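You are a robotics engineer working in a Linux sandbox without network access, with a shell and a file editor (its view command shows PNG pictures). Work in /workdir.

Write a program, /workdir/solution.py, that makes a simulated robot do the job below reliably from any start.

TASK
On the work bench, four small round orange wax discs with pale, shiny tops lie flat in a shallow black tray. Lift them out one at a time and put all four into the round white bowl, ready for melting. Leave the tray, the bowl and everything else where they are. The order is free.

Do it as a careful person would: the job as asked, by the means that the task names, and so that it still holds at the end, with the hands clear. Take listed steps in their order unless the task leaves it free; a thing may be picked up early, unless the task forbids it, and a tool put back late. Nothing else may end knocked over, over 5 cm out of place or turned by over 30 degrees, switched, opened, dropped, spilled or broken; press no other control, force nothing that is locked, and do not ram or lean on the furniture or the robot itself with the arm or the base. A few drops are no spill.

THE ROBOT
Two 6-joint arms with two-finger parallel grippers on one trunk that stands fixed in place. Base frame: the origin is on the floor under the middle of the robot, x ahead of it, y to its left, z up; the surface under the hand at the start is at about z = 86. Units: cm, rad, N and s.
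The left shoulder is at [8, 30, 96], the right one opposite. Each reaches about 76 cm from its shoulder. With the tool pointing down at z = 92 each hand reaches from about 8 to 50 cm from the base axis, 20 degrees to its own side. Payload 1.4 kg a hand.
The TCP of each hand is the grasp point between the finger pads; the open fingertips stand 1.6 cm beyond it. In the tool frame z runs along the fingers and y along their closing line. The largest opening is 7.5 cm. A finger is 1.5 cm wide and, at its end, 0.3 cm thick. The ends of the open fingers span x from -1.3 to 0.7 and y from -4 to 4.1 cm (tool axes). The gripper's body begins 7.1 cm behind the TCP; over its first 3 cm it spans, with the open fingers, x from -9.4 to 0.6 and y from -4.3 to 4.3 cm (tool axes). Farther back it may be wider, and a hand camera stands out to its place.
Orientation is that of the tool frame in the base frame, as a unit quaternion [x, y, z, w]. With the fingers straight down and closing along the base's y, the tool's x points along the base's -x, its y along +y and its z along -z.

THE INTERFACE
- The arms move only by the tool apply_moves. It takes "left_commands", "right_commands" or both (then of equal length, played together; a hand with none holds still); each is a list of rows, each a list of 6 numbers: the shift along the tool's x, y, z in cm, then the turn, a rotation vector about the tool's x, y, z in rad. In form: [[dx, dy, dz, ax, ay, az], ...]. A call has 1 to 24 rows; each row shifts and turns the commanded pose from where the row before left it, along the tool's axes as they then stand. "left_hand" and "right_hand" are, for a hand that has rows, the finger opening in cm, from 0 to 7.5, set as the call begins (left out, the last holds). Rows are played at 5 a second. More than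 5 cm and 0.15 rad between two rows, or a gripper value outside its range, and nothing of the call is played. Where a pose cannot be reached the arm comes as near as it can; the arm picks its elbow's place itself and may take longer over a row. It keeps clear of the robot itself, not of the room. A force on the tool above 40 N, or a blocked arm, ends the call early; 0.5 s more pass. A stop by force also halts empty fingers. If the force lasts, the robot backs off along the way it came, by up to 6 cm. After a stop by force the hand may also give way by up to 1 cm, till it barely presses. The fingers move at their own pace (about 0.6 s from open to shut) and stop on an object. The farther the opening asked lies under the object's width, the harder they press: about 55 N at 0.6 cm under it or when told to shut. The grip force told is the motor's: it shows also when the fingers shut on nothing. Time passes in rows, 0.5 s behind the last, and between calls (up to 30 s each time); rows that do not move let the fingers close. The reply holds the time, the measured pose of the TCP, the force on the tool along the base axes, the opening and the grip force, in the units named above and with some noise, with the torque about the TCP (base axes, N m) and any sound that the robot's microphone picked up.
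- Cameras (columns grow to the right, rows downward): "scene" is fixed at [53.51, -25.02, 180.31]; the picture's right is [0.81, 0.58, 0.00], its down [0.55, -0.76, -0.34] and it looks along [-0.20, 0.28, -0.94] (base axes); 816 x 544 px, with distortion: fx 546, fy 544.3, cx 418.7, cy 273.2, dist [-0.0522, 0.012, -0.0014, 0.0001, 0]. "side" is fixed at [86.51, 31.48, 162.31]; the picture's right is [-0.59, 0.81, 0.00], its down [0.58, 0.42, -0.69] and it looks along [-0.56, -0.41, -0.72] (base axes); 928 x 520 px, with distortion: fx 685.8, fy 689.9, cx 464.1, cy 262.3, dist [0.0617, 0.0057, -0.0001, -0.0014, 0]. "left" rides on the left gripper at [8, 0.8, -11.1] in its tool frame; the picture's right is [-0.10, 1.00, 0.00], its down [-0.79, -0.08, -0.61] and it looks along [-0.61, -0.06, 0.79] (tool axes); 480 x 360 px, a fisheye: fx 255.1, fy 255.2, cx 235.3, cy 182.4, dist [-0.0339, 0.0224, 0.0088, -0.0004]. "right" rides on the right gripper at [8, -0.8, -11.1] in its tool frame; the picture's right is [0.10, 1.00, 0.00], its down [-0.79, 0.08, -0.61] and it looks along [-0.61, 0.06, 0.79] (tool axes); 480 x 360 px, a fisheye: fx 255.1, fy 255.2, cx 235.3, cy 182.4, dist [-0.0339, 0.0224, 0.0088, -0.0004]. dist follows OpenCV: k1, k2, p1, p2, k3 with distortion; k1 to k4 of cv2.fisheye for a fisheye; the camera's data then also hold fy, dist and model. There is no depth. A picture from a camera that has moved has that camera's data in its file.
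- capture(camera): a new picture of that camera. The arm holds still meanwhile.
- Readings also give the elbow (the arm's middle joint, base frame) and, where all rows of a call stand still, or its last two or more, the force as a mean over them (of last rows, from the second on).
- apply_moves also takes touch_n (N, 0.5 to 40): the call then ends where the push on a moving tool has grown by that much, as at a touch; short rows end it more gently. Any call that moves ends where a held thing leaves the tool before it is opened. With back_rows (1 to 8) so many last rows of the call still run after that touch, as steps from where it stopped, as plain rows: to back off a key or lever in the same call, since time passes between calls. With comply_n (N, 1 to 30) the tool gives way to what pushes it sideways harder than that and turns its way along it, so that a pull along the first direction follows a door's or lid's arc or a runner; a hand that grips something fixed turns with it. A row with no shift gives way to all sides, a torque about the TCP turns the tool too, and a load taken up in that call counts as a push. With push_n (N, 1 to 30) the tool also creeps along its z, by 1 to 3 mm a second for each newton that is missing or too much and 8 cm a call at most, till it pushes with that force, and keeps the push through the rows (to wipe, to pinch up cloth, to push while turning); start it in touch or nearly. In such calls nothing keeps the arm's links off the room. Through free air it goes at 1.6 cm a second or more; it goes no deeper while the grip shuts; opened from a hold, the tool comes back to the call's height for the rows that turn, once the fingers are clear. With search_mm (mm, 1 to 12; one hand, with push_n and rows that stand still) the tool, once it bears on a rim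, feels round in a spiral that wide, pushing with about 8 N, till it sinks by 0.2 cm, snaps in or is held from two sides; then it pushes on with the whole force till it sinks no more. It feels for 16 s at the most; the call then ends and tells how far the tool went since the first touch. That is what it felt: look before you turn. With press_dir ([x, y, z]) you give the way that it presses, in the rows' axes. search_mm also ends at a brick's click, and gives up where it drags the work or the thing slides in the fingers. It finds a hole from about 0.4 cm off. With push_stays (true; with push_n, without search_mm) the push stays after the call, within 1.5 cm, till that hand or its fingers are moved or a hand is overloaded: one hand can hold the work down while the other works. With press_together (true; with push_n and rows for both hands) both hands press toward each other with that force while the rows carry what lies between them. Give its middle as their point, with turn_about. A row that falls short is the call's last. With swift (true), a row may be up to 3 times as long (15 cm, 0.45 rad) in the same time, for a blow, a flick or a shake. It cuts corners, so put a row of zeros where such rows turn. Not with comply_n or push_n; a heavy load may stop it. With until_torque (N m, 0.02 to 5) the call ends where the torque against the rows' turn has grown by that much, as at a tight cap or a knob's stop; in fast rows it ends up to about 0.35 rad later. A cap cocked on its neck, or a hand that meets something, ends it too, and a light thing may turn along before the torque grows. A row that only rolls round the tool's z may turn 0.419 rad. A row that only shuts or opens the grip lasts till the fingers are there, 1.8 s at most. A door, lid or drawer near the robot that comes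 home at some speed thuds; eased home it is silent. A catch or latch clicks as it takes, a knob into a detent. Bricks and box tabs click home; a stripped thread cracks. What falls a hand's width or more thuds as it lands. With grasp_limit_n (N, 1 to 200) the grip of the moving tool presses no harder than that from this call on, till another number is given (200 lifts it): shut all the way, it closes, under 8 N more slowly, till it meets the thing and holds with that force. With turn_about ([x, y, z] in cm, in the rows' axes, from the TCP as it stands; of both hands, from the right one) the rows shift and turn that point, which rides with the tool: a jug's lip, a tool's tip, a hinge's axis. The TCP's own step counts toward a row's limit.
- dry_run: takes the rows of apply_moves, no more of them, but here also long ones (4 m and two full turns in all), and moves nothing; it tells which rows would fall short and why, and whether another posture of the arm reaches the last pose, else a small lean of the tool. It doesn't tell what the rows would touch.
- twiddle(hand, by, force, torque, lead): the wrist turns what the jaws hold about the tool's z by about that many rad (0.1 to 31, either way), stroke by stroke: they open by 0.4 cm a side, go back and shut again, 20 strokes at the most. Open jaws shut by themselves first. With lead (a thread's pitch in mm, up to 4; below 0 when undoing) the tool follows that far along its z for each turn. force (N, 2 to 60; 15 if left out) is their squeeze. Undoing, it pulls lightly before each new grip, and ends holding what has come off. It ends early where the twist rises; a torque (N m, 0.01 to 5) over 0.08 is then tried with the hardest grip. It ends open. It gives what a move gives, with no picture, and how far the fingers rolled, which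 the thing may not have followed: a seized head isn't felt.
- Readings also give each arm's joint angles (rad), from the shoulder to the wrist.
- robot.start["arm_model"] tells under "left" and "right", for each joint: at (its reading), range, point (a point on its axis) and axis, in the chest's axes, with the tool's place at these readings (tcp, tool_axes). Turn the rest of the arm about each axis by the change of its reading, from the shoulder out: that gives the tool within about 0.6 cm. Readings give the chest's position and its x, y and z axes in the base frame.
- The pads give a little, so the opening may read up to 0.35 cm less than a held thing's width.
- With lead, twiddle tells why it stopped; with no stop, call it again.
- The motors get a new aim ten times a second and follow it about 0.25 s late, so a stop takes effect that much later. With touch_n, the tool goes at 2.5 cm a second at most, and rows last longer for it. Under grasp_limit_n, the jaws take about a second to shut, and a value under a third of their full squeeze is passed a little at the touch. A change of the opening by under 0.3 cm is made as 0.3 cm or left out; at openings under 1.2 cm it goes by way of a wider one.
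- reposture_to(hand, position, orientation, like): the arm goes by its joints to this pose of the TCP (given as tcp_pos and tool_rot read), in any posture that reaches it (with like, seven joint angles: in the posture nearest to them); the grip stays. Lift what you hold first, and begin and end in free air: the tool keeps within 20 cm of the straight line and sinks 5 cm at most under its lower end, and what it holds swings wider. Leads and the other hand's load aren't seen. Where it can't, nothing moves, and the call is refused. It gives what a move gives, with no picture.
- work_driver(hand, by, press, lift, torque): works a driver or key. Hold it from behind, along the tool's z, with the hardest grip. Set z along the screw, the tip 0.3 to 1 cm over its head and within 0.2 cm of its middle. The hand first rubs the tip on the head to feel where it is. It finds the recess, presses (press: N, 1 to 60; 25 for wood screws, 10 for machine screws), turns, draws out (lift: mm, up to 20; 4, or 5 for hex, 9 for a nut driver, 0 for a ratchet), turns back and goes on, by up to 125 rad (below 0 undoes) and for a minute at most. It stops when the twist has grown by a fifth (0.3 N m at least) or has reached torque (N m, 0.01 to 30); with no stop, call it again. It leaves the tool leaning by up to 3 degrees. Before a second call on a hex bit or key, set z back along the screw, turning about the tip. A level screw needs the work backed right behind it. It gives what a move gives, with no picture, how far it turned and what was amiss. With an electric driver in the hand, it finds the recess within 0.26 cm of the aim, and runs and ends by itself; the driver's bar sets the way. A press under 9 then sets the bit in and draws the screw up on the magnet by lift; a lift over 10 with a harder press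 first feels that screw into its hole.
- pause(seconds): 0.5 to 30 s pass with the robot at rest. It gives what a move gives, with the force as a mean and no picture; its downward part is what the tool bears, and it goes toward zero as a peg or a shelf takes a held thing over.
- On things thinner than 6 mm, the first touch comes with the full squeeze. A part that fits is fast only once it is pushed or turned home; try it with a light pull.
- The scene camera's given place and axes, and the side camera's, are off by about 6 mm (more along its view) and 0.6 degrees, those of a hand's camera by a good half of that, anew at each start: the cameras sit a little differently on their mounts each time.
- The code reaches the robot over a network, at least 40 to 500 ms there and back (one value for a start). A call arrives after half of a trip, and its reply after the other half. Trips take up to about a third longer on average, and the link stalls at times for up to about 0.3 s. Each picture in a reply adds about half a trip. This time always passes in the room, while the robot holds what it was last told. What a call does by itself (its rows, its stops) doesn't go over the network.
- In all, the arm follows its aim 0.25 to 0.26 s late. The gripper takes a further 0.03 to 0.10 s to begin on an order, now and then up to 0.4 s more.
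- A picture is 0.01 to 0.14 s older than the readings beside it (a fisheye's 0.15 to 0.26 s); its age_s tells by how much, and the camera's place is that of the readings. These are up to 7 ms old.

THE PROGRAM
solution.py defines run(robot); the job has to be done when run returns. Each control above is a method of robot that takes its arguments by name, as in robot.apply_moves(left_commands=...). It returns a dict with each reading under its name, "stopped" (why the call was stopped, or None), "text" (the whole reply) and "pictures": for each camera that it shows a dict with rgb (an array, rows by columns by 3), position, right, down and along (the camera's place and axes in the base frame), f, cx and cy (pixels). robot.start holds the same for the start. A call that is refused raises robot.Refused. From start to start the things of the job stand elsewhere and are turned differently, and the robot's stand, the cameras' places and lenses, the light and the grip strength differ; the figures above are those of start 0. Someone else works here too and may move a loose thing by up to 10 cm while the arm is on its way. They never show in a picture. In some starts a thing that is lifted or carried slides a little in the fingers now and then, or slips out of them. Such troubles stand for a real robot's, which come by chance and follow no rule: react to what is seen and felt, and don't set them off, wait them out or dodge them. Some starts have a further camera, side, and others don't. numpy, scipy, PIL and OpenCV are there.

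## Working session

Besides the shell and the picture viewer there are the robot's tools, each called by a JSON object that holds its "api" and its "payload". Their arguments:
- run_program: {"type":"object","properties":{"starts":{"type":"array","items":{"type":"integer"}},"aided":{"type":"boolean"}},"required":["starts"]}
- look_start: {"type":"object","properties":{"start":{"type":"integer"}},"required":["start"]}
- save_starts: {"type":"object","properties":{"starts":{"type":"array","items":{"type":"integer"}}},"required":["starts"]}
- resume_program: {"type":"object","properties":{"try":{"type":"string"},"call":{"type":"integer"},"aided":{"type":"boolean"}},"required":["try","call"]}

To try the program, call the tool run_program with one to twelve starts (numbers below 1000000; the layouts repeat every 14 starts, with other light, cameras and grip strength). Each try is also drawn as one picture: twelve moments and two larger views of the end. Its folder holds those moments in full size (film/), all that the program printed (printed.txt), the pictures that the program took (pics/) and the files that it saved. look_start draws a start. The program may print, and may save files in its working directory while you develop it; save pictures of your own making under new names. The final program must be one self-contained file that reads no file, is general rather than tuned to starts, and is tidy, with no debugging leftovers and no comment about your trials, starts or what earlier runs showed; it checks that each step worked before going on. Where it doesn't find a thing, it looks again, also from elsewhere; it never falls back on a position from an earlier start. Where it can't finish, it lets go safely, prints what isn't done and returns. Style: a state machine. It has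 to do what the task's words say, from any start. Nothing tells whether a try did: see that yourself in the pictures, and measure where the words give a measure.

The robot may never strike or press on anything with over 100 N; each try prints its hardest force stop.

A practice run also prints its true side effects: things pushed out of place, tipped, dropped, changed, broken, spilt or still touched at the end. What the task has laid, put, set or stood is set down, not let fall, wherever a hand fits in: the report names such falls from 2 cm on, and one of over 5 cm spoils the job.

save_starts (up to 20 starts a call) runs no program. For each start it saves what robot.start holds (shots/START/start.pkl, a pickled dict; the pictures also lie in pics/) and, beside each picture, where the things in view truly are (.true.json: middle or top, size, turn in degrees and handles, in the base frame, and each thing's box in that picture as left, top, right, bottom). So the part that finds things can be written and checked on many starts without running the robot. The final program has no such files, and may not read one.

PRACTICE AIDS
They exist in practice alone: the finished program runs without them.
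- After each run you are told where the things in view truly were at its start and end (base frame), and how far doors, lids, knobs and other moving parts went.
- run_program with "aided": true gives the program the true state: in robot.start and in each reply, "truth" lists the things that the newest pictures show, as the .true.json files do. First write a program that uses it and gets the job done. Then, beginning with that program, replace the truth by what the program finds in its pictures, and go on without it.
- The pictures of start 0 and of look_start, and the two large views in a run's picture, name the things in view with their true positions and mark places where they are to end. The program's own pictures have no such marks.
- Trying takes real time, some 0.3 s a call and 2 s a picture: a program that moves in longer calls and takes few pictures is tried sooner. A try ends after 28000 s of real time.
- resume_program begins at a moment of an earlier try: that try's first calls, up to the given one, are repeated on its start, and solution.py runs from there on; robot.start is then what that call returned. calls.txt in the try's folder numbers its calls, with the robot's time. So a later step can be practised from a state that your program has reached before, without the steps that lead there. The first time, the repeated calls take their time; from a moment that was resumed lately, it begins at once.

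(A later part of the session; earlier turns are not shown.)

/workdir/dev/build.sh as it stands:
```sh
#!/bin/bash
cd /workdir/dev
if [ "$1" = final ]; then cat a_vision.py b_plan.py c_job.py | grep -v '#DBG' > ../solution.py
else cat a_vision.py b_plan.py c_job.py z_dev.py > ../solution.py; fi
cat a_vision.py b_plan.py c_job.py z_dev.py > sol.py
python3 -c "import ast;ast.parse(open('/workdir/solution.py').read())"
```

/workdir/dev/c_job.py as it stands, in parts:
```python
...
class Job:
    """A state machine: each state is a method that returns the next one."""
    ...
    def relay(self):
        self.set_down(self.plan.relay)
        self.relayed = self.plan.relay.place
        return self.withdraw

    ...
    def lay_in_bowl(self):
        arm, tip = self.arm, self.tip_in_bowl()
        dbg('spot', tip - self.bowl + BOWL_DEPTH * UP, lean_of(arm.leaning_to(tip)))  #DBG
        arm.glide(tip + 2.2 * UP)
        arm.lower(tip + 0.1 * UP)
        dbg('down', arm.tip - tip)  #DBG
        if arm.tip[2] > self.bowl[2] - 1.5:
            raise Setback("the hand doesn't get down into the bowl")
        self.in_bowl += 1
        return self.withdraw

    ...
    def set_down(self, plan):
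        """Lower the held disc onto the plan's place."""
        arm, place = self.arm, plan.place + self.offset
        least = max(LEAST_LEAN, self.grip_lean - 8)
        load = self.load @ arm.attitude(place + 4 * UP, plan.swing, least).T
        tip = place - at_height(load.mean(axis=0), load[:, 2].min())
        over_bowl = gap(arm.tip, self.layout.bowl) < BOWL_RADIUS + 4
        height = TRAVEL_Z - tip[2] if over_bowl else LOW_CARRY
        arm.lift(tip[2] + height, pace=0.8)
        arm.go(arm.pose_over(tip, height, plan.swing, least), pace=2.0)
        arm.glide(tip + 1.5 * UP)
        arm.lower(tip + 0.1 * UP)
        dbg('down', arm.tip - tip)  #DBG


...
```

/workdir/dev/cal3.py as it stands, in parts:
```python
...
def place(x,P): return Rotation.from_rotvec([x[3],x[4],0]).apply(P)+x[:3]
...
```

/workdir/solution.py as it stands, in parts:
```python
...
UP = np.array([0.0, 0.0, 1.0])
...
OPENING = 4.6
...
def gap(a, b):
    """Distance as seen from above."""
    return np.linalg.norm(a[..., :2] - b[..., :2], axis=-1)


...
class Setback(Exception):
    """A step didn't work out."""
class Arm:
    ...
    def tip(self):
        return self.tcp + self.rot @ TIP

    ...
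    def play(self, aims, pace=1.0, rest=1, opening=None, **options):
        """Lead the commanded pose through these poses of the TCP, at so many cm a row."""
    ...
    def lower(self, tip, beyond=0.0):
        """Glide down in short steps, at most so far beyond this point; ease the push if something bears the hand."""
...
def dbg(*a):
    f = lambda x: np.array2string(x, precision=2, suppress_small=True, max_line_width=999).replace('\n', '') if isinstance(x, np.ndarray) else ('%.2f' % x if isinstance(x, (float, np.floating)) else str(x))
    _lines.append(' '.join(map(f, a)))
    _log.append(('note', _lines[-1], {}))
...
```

```bash
cd /workdir/dev; python3 t_sum.py $(cd ../runs; ls -d 011_*) | cut -c1-150 | grep -v '^$'
```

```text
== 011_start1
r [-3.  5.] 11.0 0 room 4.1 >T
r [-2. 10.] 19.5 15 room 3.2 >T dz0.1 | l13 w3.65 dz0.2
l [-3.4  8.7] 28.0 0 room 4.5 dz0.1 | l26 w3.68 BOWL dz0.2
r [3. 5.] 20.0 0 room 5.2 >T dz0.1 | l20 w3.68 dz0.2
l [-3.4  8.9] 27.0 0 room 4.2 dz0.1 | l26 w3.71 BOWL dz0.1
r [-3.1 -5. ] 8.0 0 room 4.1 >T dz0.1 | l6 w3.71 dz0.1
l [-3.7  8.4] 28.0 0 room 4.5 dz0.0 | l27 w3.68 BOWL dz0.1
r [ 2.9 -5. ] 15.0 0 room 5.2 >T dz0.1 | l13 w3.65 dz0.2
l [-3.4  8.9] 28.0 0 room 4.2 dz0.0 | l26 w3.65 BOWL dz0.4
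== 011_start10
l [-3.  5.] 8.0 0 room 4.1 dz-0.0 | l5 w3.65 BOWL dz0.1
l [3.  4.9] 18.0 0 room 5.0 dz0.2 | l17 w3.69 BOWL dz0.1
l [-3. -5.] 24.0 0 room 4.1 dz0.1 | l22 w3.69 BOWL dz0.2
r [ 2.9 -5. ] 8.0 0 room 5.0 >T dz0.0 | l8 w3.69 dz0.2
l [-3.3  5.1] 8.0 0 room 4.9 dz0.1 | l6 w3.69 BOWL dz0.2
== 011_start11
l [-3.  5.] 23.0 0 room 4.0 dz-0.0 | l22 w3.66 BOWL dz0.2
r [3. 5.] 17.0 0 room 5.1 >T
l [-5.5  5.7] 21.3 15 room 2.6 dz-0.1 | l18 w3.66 BOWL dz0.0
r [-3. -5.] 8.0 0 room 4.0 >T dz-0.0 | l7 w3.69 dz0.1
l [-4.4  9. ] 14.0 0 room 3.7 dz0.1 | l14 w3.63 BOWL dz0.1
r [ 3. -5.] 14.0 0 room 5.1 >T dz-0.0 | l9 w3.69 dz0.1
l [-4.3  9.2] 14.0 0 room 3.8 dz0.1 | l14 w3.69 BOWL dz0.2
== 011_start12
r [-3.  5.] 22.0 0 room 4.1 >T dz-0.0 | l24 w3.69 dz0.2
l [-4.2  8.3] 31.0 0 room 4.2 dz0.1 | l31 w3.69 BOWL dz0.1
r [3. 5.] 36.0 0 room 4.9 >T dz-0.0 | l34 w3.63 dz-0.0
l [-3.3  8.8] 29.0 0 room 4.2 dz-0.0 LOST
r [-1.5  7.1] 29.0 0 room 5.8 >T dz-0.0 | l28 w3.66 dz0.0
l [-4.2  6.4] 30.0 0 room 4.2 dz-0.1 | l32 w3.69 BOWL dz-0.2
r [-3. -5.] 18.0 0 room 4.1 >T dz-0.0 | l17 w3.66 dz0.2
l [-4.4  5.7] 30.0 0 room 4.0 dz-0.1 | l33 w3.66 BOWL dz0.0
r [ 3. -5.] 30.0 0 room 4.8 >T dz-0.0 | l27 w3.66 dz0.1
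l [-4.   6.3] 31.0 0 room 4.4 dz0.2 | l35 w3.69 BOWL dz0.1
== 011_start13
l [-3.  5.] 8.0 0 room 4.0 dz-0.1 | l9 w3.65 BOWL dz0.2
l [3. 5.] 17.0 0 room 5.0 dz-0.0 | l19 w3.54 BOWL dz0.2
l [-3. -5.] 23.0 0 room 4.0 dz0.1 | l24 w3.66 BOWL dz0.2
r [ 3. -5.] 8.0 0 room 5.0 >T dz-0.1 | l4 w3.66 dz0.2
l [-2.2  4.7] 9.0 0 room 6.1 dz-0.1 | l10 w3.68 BOWL dz0.2
== 011_start3
l [-3.  5.] 23.0 0 room 4.1 dz0.2 | l24 w3.67 BOWL dz-0.1
r [3. 5.] 17.0 0 room 5.2 >T dz0.1 | l16 w3.69 dz0.1
l [-4.  9.] 16.0 0 room 4.2 dz-0.0 | l17 w3.67 BOWL dz0.2
r [-3. -5.] 8.0 0 room 4.1 >T dz0.0 | l7 w3.69 dz0.1
l [-4.   8.7] 17.0 0 room 4.2 dz0.0 | l18 w3.70 BOWL dz0.1
r [ 2.9 -5. ] 8.0 0 room 5.1 >T dz0.1 | l8 w3.69 dz0.2
l [-4.   8.5] 17.0 0 room 4.2
l [1.3 7.4] 27.0 0 room 5.8 dz-0.0 | l28 w3.70 BOWL dz0.2
== 011_start4
l [-3.  5.] 22.0 0 room 4.0 dz0.0 | l23 w3.67 BOWL dz0.1
r [3.  4.9] 17.0 0 room 5.1 >T dz0.1 | l17 w3.67 dz0.2
l [-3.7  9.2] 14.0 0 room 4.2 dz-0.0 | l16 w3.67 BOWL dz-0.0
r [-3.1 -5. ] 8.0 0 room 4.1 >T dz-0.0 | l7 w3.71 dz0.1
l [-4.   9.4] 14.0 0 room 4.0 dz0.1 | l15 w3.71 BOWL dz0.2
r [ 2.9 -5. ] 10.0 0 room 5.0 >T dz0.1 | l9 w3.71 dz0.2
l [-4.1  9.1] 15.0 0 room 4.1 dz0.1 | l16 w3.71 BOWL dz0.1
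== 011_start5
l [-3.  5.] 15.0 0 room 4.1 dz-0.2 | l15 w3.68 BOWL dz0.1
l [3. 5.] 26.0 0 room 5.3 dz-0.1 | l25 w3.51 BOWL dz0.1
l [-3.1 -5. ] 28.0 0 room 4.0 dz-0.1 | l30 w3.65 BOWL dz0.2
r [ 2.9 -5. ] 15.0 0 room 5.3 >T dz-0.0 | l12 w3.68 dz0.1
l [-3.8  5.3] 14.0 0 room 4.3 dz-0.0 | l14 w3.71 BOWL dz-0.1
== 011_start6
r [-3.  5.] 11.0 0 room 4.1 >T dz0.1 | l9 w3.65 dz0.1
l [-3.8  8.7] 24.0 0 room 4.2 dz0.1 | l24 w3.65 BOWL dz0.1
r [3.  5.1] 20.0 0 room 5.2 >T dz0.1 | l21 w3.67 dz0.0
l [-3.7  9. ] 23.0 0 room 4.1 dz0.3 | l24 w3.65 BOWL dz-0.0
r [-3. -5.] 8.0 0 room 4.1 >T dz0.0 | l7 w3.70 dz0.1
l [-3.9  8.6] 23.0 0 room 4.1 dz0.2 | l25 w3.67 BOWL dz0.1
r [ 3. -5.] 13.0 0 room 5.2 >T dz0.1 | l14 w3.70 dz0.2
l [-3.4  8.8] 24.0 0 room 4.3 dz0.3 | l25 w3.67 BOWL dz0.2
== 011_start7
l [-3.  5.] 28.0 0 room 4.1 dz0.2 | l29 w3.64 BOWL dz0.1
r [3. 5.] 23.0 0 room 5.0 >T dz0.0 | l27 w3.67 dz0.1
l [-3.3  9.3] 19.0 0 room 4.0 dz0.1 | l23 w3.67 BOWL dz-0.1
r [-3. -5.] 8.0 0 room 4.1 >T dz-0.0 | l8 w3.70 dz0.2
l [-4.3  9.2] 18.0 0 room 3.9 dz0.0 | l21 w3.67 BOWL dz0.1
r [ 2.9 -5. ] 18.0 0 room 5.1 >T dz0.1 | l20 w3.67 dz0.5
l [-3.9  9.2] 18.0 0 room 4.0 dz0.1 | l21 w3.67 BOWL dz0.2
== 011_start8
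r [-3.  5.] 14.0 0 room 4.1 >T dz-0.1 | l14 w3.66 dz0.2
l [-3.7  9.2] 25.0 0 room 3.9 dz-0.1 | l24 w3.66 BOWL dz0.1
r [3. 5.] 29.0 0 room 5.3 >T dz0.0 | l25 w3.66 dz0.1
l [-3.7  9. ] 25.0 0 room 4.1 dz-0.1 | l25 w3.66 BOWL dz0.1
r [-3. -5.] 9.0 0 room 4.1 >T dz-0.1 | l4 w3.69 dz-0.2
l [-4.1  8.5] 25.0 0 room 3.9 dz-0.1 | l25 w3.66 BOWL dz0.1
r [ 3. -5.] 21.0 0 room 5.3 >T dz-0.1 | l21 w3.57 dz0.4
l [-3.7  9. ] 25.0 0 room 4.1 dz0.2 | l25 w3.66 BOWL dz0.1
== 011_start9
l [-3.  5.] 23.0 0 room 4.0 dz-0.1 | l24 w3.66 BOWL dz0.1
r [3. 5.] 14.0 0 room 4.9 >T
l [-2.   9.5] 22.0 0 room 3.8 dz-0.0 | l20 w3.71 BOWL dz0.2
r [-3.  -4.9] 8.0 0 room 4.1 >T dz-0.0 | l13 w3.71 dz0.2
l [-4.3  9.6] 18.0 0 room 3.6 dz0.1 | l17 w3.67 BOWL dz0.1
r [ 3.  -4.9] 10.0 0 room 5.0 >T dz-0.1 | l9 w3.69 dz-0.0
l [-4.6  9.1] 19.0 0 room 3.8 dz-0.0 | l16 w3.66 BOWL dz0.1
```

```bash
cd /workdir; for s in 8 12; do f=runs/011_start$s/trace.txt; echo == $s; python3 - $f <<'EOF'
import sys,re
L=open(sys.argv[1]).read().split('\n'); last=None
for i,l in enumerate(L):
    m=re.search(r'wash\[([^\]]*)\]',l)
    if m:
        b=[float(x) for x in m.group(1).split(',')]
        if last and abs(b[0]-last[0])+abs(b[1]-last[1])>1:
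            print('\n'.join(x[:170] for x in L[i-8:i+22]))
        last=b
EOF
done; grep -n -B12 -A6 "held thing" runs/011_start12/trace.txt | cut -c1-200
```

```text
== 8
cand [67.5 -6.5 86.4] 0.23 0.60
tray [ 53.61 -12.48  86.4 ] 90.19 1.00
survey [ 26.32  -5.88 183.4 ] [54.01 20.72 92.16] out [[ 50.38 -17.5   86.4 ] [ 56.5  -17.5   86.4 ] [ 49.75  -3.25  86.4 ] [ 56.38  -7.38  86.4 ]] in []
STATE choose
choose left [49.75 -3.25 86.4 ] 25.00 0 room 3.90   
STATE approach
mv l 52.60 tip [49.85 -3.08 96.07] lag [0.09 0.17 0.47] tilt 31.80 w 4.59 0.20 F [-8.1  5.9 -3.1]  
mv l 55.10 tip [49.45 -3.07 91.26] lag [0.04 0.17 0.73] tilt 27.84 w 4.59 0.20 F [-3.3  2.2  0.1]  
   truth make[53.0,-13.3,87.0]y90 wash[48.5,11.6,89.1] wax [50.0,-18.3,87.2] wax [49.3,-4.1,87.2] wax [56.0,-18.3,87.2] wax [56.0,-8.3,87.2]
disc [49.21 -4.78 86.99] d [-0.54 -1.53  0.59] axis [-0.11  0.12] q 1.00
mv l 57.20 tip [48.91 -4.44 89.19] lag [0.06 0.27 0.53] tilt 26.85 w 4.59 0.20 F [-4.9  3.7 -0.3]  
   truth make[53.0,-13.3,87.0]y90 wash[48.5,11.6,89.1] wax [50.0,-18.3,87.2] wax [49.3,-4.1,87.2] wax [56.0,-18.3,87.2] wax [56.0,-8.3,87.2]
disc [49.13 -4.83 86.96] d [-0.06 -0.06 -0.03] axis [-0.64  0.66] q 1.00
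mv l 59.00 tip [48.79 -4.66 88.52] lag [0.05 0.15 0.56] tilt 25.80 w 4.59 0.10 F [-4.8  5.2 -1. ]  
mv l 60.40 tip [48.79 -4.65 87.86] lag [0.06 0.05 0.6 ] tilt 25.32 w 4.59 0.10 F [-1.5  2.4  0. ]  
   truth make[53.0,-13.3,87.0]y90 wash[48.5,11.6,89.1] wax [50.0,-18.3,87.2] wax [49.3,-4.1,87.2] wax [56.0,-18.3,87.2] wax [56.0,-8.3,87.2]
disc [49.03 -4.75 87.  ] d [-0.06  0.03  0.04] axis [ 0.39 -0.28] q 1.00
STATE grip
mv l 62.10 tip [48.69 -4.58 87.12] lag [-0.   -0.02  0.56] tilt 25.06 w 4.59 0.10 F [-3.5  4.1 -0.7]  
mv l 63.50 tip [48.79 -4.53 86.92] lag [ 0.04 -0.03  1.06] tilt 24.80 w 4.59 0.20 F [-6.9  5.3 -0.5]  
mv l 64.70 tip [48.8  -4.52 86.89] lag [ 0.09 -0.03  1.54] tilt 24.73 w 4.59 0.00 F [0.1 0.2 3.7]  
stop arrived -0.11 0.99 1.54
mv l 65.60 tip [48.72 -4.49 86.9 ] lag [ 0.03 -0.01  0.68] tilt 24.24 w 4.59 0.10 F [-11.1   9.2  -2.8]  
down [-0.    0.01 -0.09]
mv l 69.20 tip [48.77 -4.52 86.92] lag [ 0.08 -0.03  0.7 ] tilt 24.29 w 3.66 12.40 F [-2.9  2.9  0.7]  
GRIP left tilt 24.29 rel [ 0.37 -0.02  0.07] roll -0.22 w 3.66
STATE carry
   truth make[53.0,-13.3,87.0]y90 wash[48.5,11.6,89.1] wax [50.0,-18.3,87.2] wax [49.2,-4.3,87.2] wax [56.0,-18.3,87.2] wax [56.0,-8.3,87.2]
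bowl [49.15 12.79 92.12] 0.56
mv l 71.60 tip [48.69 -4.42 90.17] lag [-0.05  0.07 -0.95] tilt 25.99 w 3.66 12.40 F [ 2.1 -0.5 -1.6]  
== 12
cand [ 73.  -12.   86.4] 0.24 0.35
tray [ 57.37 -12.05  86.4 ] 89.67 0.58
survey [ 52.22   5.36 186.54] [55.34 21.13 92.04] out [[ 53.5   -3.62  86.4 ] [ 60.62  -6.88  86.4 ] [ 60.62 -16.75  86.4 ] [ 54.62 -16.75  86.4 ]] in []
STATE choose
choose left [53.5  -3.62 86.4 ] 31.00 0 room 4.23   
STATE approach
mv l 54.30 tip [53.74 -3.42 96.09] lag [0.22 0.22 0.48] tilt 38.43 w 4.59 0.00 F [ 1.  -0.5  0.2]  
mv l 57.00 tip [53.15 -3.55 91.24] lag [0.07 0.15 0.72] tilt 33.90 w 4.59 0.00 F [ 0.8 -1.1  1.8]  
   truth make[58.0,-12.2,87.0]y90 wash[60.0,28.9,89.1] wax [55.0,-17.2,87.2] wax [53.8,-3.9,87.2] wax [61.0,-17.2,87.2] wax [61.0,-7.2,87.2]
disc [54.02 -5.38 87.82] d [ 0.52 -1.76  1.42] axis [-4.34 -0.17] q 1.00
mv l 59.10 tip [53.16 -5.18 89.67] lag [-0.11  0.19  0.24] tilt 32.20 w 4.59 0.10 F [-5.6  5.1 -1.8]  
   truth make[58.0,-12.2,87.0]y90 wash[60.0,28.9,89.1] wax [55.0,-17.2,87.2] wax [53.8,-3.9,87.2] wax [61.0,-17.2,87.2] wax [61.0,-7.2,87.2]
disc [53.61 -5.39 87.81] d [-0.02  0.01  0.06] axis [-0.34  0.3 ] q 0.96
mv l 61.00 tip [53.21 -5.17 89.14] lag [-0.24  0.19  0.42] tilt 31.48 w 4.59 0.10 F [-5.6  4.9 -0.6]  
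mv l 62.20 tip [53.3  -5.2  88.65] lag [-0.27  0.17  0.47] tilt 31.13 w 4.59 0.10 F [-7.   5.  -0.8]  
   truth make[58.0,-12.2,87.0]y90 wash[60.0,28.9,89.1] wax [55.0,-17.2,87.2] wax [53.8,-3.9,87.2] wax [61.0,-17.2,87.2] wax [61.0,-7.2,87.2]
disc [53.58 -5.34 87.82] d [-0.02  0.03  0.01] axis [0.35 0.13] q 1.00
STATE grip
mv l 64.20 tip [53.55 -5.24 88.32] lag [-0.08  0.07  0.83] tilt 31.48 w 4.59 0.00 F [-3.   2.7  0. ]  
mv l 65.60 tip [53.49 -5.19 87.76] lag [0.06 0.03 0.97] tilt 30.94 w 4.59 0.10 F [-0.2  0.3  1.6]  
stop arrived -0.06 0.51 0.97
mv l 66.70 tip [53.44 -5.15 87.97] lag [0.01 0.07 0.77] tilt 30.82 w 4.59 0.10 F [-8.   5.  -1.3]  
down [ 0.11 -0.    0.15]
mv l 70.70 tip [53.5  -5.24 87.82] lag [ 0.08 -0.03  0.62] tilt 30.57 w 3.69 12.00 F [-0.7  0.7  0. ]  
GRIP left tilt 30.57 rel [ 0.13 -0.02  0.  ] roll 0.18 w 3.69
STATE carry
   truth make[58.0,-12.2,87.0]y90 wash[60.0,28.9,89.1] wax [55.0,-17.2,87.2] wax [53.7,-4.1,87.2] wax [61.0,-17.2,87.2] wax [61.0,-7.2,87.2]
bowl [59.81 28.98 92.05] 1.00
mv l 73.10 tip [53.4  -5.17 90.82] lag [-0.07  0.04 -1.19] tilt 32.21 w 3.69 11.90 F [-1.8  0.4 -1.8]  
mv l 77.90 tip [59.86 27.05 96.75] lag [-0.05 -0.22  0.28] tilt 26.66 w 3.69 11.80 F [-7.4 -0.4 -2.7]  
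181-disc [54.59 -4.89 87.85] d [-0.15 -0.27  0.02] axis [0.02 0.34] q 0.96
182-mv l 148.60 tip [54.41 -4.63 89.57] lag [0.07 0.16 0.7 ] tilt 33.53 w 4.59 0.00 F [ 1.3 -1.   1.7]  
183-mv l 150.00 tip [54.32 -4.8  88.7 ] lag [0.05 0.04 0.52] tilt 32.61 w 4.59 0.10 F [-6.8  5.  -1.8]  
184-   truth make[58.0,-12.2,87.0]y90 wash[60.0,28.9,89.1] wax [55.0,-17.2,87.2] wax [62.2,29.0,87.2] wax [61.0,-17.2,87.2] wax [54.7,-3.4,87.2]
185-disc [54.59 -4.89 87.84] d [-0.   -0.03  0.  ] axis [0.47 0.51] q 0.98
186-STATE grip
187-mv l 151.90 tip [54.35 -4.79 88.03] lag [ 0.03 -0.08  0.55] tilt 32.10 w 4.59 0.00 F [ 0.8 -0.3  1.1]  
188-mv l 153.40 tip [54.35 -4.8  87.72] lag [ 0.   -0.18  0.94] tilt 32.11 w 4.56 0.00 F [-7.3  4.9 -0.7]  
189-mv l 154.60 tip [54.36 -4.81 87.68] lag [-0.   -0.29  1.37] tilt 31.88 w 4.56 0.00 F [-4.4  2.7  1.4]  
190-stop arrived -0.16 0.86 1.37
191-mv l 155.70 tip [54.22 -4.68 87.83] lag [-0.13 -0.17  0.77] tilt 31.64 w 4.59 0.00 F [-8.2  5.6 -1.1]  
192-down [-0.12 -0.   -0.01]
193:mv l 158.30 tip [54.44 -4.89 88.27] lag [ 0.08 -0.36  1.2 ] tilt 32.06 w 1.26 0.10 F [-1.5  2.   0.1]  stopped in row 1 (left hand): the held thing left the tool; the commanded pose is now the mea
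194-STATE withdraw
195-mv l 159.90 tip [54.49 -4.84 88.28] lag [0.05 0.05 0.01] tilt 32.08 w 4.65 0.10 F [ 1.6 -1.8  0.2]  
196-mv l 162.00 tip [54.57 -4.71 94.55] lag [ 0.1   0.11 -1.05] tilt 36.29 w 4.65 0.10 F [-2.5  2.3 -3.5]  
197-mv l 165.80 tip [29.93 40.15 97.18] lag [-0.06  0.15 -0.42] tilt 14.46 w 4.65 0.10 F [-2.  -0.8 -2.8]  
198-STATE survey
199-   truth make[58.0,-12.2,87.0]y90 wash[60.0,28.9,89.1] wax [55.0,-17.2,87.2] wax [62.2,29.0,87.2] wax [61.0,-17.2,87.2] wax [56.5,-5.1,87.2]
```

```bash
cd /workdir/runs; grep -l "held thing" */trace.txt */printed.txt 2>/dev/null; grep -h "held thing" */trace.txt | cut -c1-210; grep -c SOUND */trace.txt | grep -v ':0'; grep -h SOUND */trace.txt | sort | uniq -c | head; python3 - <<'EOF'
import glob,re
for f in sorted(glob.glob('01[01]*/trace.txt')+glob.glob('009*/trace.txt')):
    w0=None
    for i,l in enumerate(open(f)):
        if l.startswith('GRIP'): w0=float(l.split()[-1])
        if l.startswith('STATE withdraw'): w0=None
        if w0 and l.startswith('mv'):
            w=float(re.search(r' w ([\d.]+)',l).group(1))
            if abs(w-w0)>0.07: print(f,i,w0,w); w0=w
EOF
```

```text
006_start0/trace.txt
006_start12/trace.txt
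006_start15/trace.txt
009_start12/trace.txt
009_start2/trace.txt
011_start12/trace.txt
004_start0/printed.txt
004_start12/printed.txt
004_start15/printed.txt
006_start0/printed.txt
006_start12/printed.txt
006_start15/printed.txt
009_start12/printed.txt
009_start2/printed.txt
011_start12/printed.txt
mv r 75.70 tip [50.44 -9.84 90.23] lag [ 1.29 -0.82 -0.5 ] tilt 17.05 w 0.44 0.00 stopped in row 5 (right hand): the held thing left the tool; the commanded pose is now the measured one
mv l 271.80 tip [44.18 11.87 89.09] lag [-0.02  0.17 -0.67] tilt 13.89 w 1.94 0.20 stopped in row 8 (left hand): the held thing left the tool; the commanded pose is now the measured one
mv l 362.60 tip [ 49.48 -10.5   91.87] lag [-0.03  0.01 -0.2 ] tilt 32.71 w 2.52 0.10 stopped in row 5 (left hand): the held thing left the tool; the commanded pose is now the measured one
mv r 28.70 tip [55.28 -7.82 87.59] lag [0.16 0.24 0.44] tilt 27.01 w 1.32 0.00 stopped in row 10 (right hand): the held thing left the tool; the commanded pose is now the measured one
mv r 55.80 tip [57.17 -7.72 87.19] lag [-0.01 -0.08 -0.15] tilt 31.25 w 0.00 4.20 stopped in row 6 (right hand): the held thing left the tool; the commanded pose is now the measured one
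mv l 221.90 tip [53.17 -5.97 88.58] lag [-0.14 -0.13 -0.2 ] tilt 31.91 w 0.90 0.10 stopped in row 1 (left hand): the held thing left the tool; the commanded pose is now the measured one
mv r 260.40 tip [54.78 -5.51 87.87] lag [ 0.57 -0.32  0.17] tilt 29.02 w 0.00 14.20 stopped in row 1 (right hand): the held thing left the tool; the commanded pose is now the measured one
mv l 287.00 tip [55.53 -5.95 89.25] lag [0.13 0.3  0.  ] tilt 36.74 w 0.00 39.10 stopped in row 1 (left hand): the held thing left the tool; the commanded pose is now the measured one
mv r 404.10 tip [63.08 -8.38 87.63] lag [ 0.16 -0.09 -0.06] tilt 40.12 w 0.00 22.50 stopped in row 1 (right hand): the held thing left the tool; the commanded pose is now the measured one
mv r 432.80 tip [64.68 -8.32 87.89] lag [-0.07 -0.03  0.7 ] tilt 48.75 w 0.00 6.90 stopped in row 1 (right hand): the held thing left the tool; the commanded pose is now the measured one
mv r 457.40 tip [65.65 -9.03 86.83] lag [-0.53  0.18 -6.65] tilt 52.23 w 0.42 0.00 stopped in row 1 (right hand): the held thing left the tool; the commanded pose is now the measured one
mv r 592.20 tip [65.21 -9.13 86.58] lag [ 0.2  -0.11 -0.1 ] tilt 46.17 w 1.35 0.00 stopped in row 1 (right hand): the held thing left the tool; the commanded pose is now the measured one
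mv l 67.70 tip [49.02 -6.78 88.16] lag [-0.13  0.09  0.21] tilt 30.40 w 0.00 14.40 stopped in row 1 (left hand): the held thing left the tool; the commanded pose is now the measured one
mv l 145.10 tip [49.16 -7.83 87.62] lag [-0.29  0.3  -2.93] tilt 31.39 w 2.16 0.10 stopped in row 1 (left hand): the held thing left the tool; the commanded pose is now the measured one
mv l 363.70 tip [49.26 -7.76 88.15] lag [ 0.03 -0.13  0.27] tilt 32.07 w 0.00 0.10 stopped in row 1 (left hand): the held thing left the tool; the commanded pose is now the measured one
mv l 509.80 tip [49.6  -7.8  88.52] lag [ 0.08 -0.09  0.54] tilt 31.57 w 0.78 0.10 stopped in row 1 (left hand): the held thing left the tool; the commanded pose is now the measured one
mv r 591.90 tip [51.39 -8.16 87.55] lag [ 1.28 -0.77  0.35] tilt 18.29 w 1.54 0.10 stopped in row 6 (right hand): the held thing left the tool; the commanded pose is now the measured one
mv l 220.70 tip [61.06 -3.88 89.56] lag [ 1.35 -0.58  2.56] tilt 42.98 w 0.00 17.20 F [0.  1.3 0.7]  stopped in row 7 (left hand): the held thing left the tool; the commanded pose is now the measured one
mv l 246.30 tip [61.32 -4.59 89.52] lag [ 0.63 -0.3   2.38] tilt 44.80 w 0.00 20.90 F [-0.6  0.4 -0.9]  stopped in row 6 (left hand): the held thing left the tool; the commanded pose is now the measured one
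mv r 125.20 tip [50.88  2.19 87.51] lag [0.28 0.16 1.35] tilt 24.70 w 2.08 0.10 F [ 0.4 -0.5  2.4]  stopped in row 3 (right hand): the held thing left the tool; the commanded pose is now the measured one
mv l 158.30 tip [54.44 -4.89 88.27] lag [ 0.08 -0.36  1.2 ] tilt 32.06 w 1.26 0.10 F [-1.5  2.   0.1]  stopped in row 1 (left hand): the held thing left the tool; the commanded pose is now the measured one
009_start12/trace.txt 364 4.05 3.87
009_start2/trace.txt 162 3.68 2.08
010_start0/trace.txt 52 3.68 4.6
010_start0/trace.txt 56 4.6 0.0
010_start0/trace.txt 102 3.68 4.58
010_start0/trace.txt 106 4.58 0.0
010_start0/trace.txt 156 3.65 4.55
010_start0/trace.txt 160 4.55 0.0
010_start0/trace.txt 224 3.67 4.56
010_start0/trace.txt 228 4.56 0.0
010_start12/trace.txt 52 3.66 4.56
010_start12/trace.txt 56 4.56 0.0
010_start12/trace.txt 104 3.66 4.56
010_start12/trace.txt 108 4.56 0.0
010_start12/trace.txt 154 3.66 4.56
010_start12/trace.txt 158 4.56 0.0
010_start12/trace.txt 206 3.66 4.56
010_start12/trace.txt 210 4.56 0.0
010_start3/trace.txt 53 3.65 4.54
010_start3/trace.txt 57 4.54 0.0
010_start3/trace.txt 108 3.69 4.58
010_start3/trace.txt 112 4.58 0.0
010_start3/trace.txt 158 3.69 4.6
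010_start3/trace.txt 162 4.6 0.0
010_start3/trace.txt 210 3.69 4.58
010_start3/trace.txt 214 4.58 0.0
011_start7/trace.txt 318 3.67 3.5
011_start8/trace.txt 356 3.57 3.48
```

View /workdir/runs/011_start1/film.png

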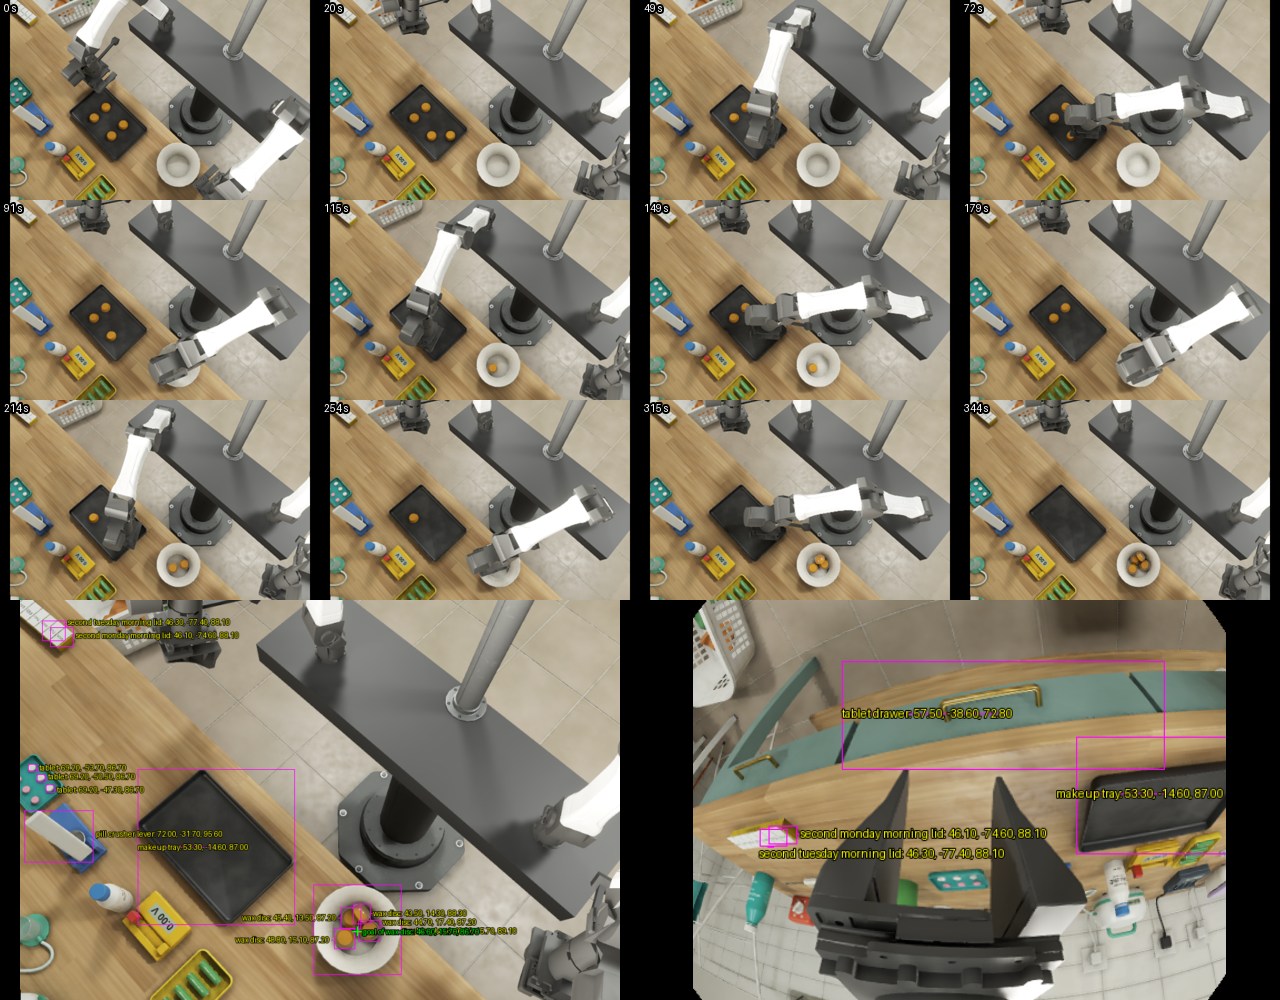

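```bash
cd /workdir/dev
python3 - <<'EOF'
def sub(f, a, b):
    s = open(f).read(); assert s.count(a) == 1, (f, a, s.count(a)); open(f, 'w').write(s.replace(a, b))
sub('c_job.py', '''        self.set_down(self.plan.relay)
''', '''        if not self.set_down(self.plan.relay):
            raise Setback("something lies where the disc was to go")
''')
sub('c_job.py', '''        """Lower the held disc onto the plan's place."""''', '''        """Lower the held disc onto the plan's place; tells whether it got down there."""''')
sub('c_job.py', '''        arm.lower(tip + 0.1 * UP)
        dbg('down', arm.tip - tip)  #DBG


def run''', '''        arm.lower(tip + 0.1 * UP)
        dbg('down', arm.tip - tip)  #DBG
        return arm.tip[2] < tip[2] + 1.0


def run''')
EOF
cat > x_drop.py <<'EOF'


# practice scenario: let go of the disc somewhere on the way, as a slip would
_rng = np.random.default_rng()
_left = [3]
_carry = Job.carry
def _dropping_carry(self):
    if _left[0] <= 0:
        return _carry(self)
    _left[0] -= 1
    arm = self.arm
    real_go = arm.go
    def go(*poses, **kw):
        if len(poses) < 3:
            return real_go(*poses, **kw)
        pts = [arm.tip] + [p[0] for p in poses]
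        seg = [gap(a, b) for a, b in zip(pts, pts[1:])]
        left = _rng.uniform(5.5, 16)   # distance from the bowl's middle
        s = max(sum(seg) - left, 0.1); out = []
        for a, b, l, p in zip(pts, pts[1:], seg, poses):
            if s > l: out.append(p); s -= l
            else: out.append((a + (b - a) * s / l, p[1])); break
        real_go(*out, pace=2.0, rest=0)
        dbg('SOUND DROP', left, arm.tip)
        arm.play([], rest=3, opening=OPENING)
        raise Setback('practice drop')
    arm.go = go
    try:
        return _carry(self)
    finally:
        del arm.go
_dropping_carry.__name__ = 'carry'
Job.carry = _dropping_carry
EOF
./build.sh; cat x_drop.py >> ../solution.py
```

```text
(no output)
```

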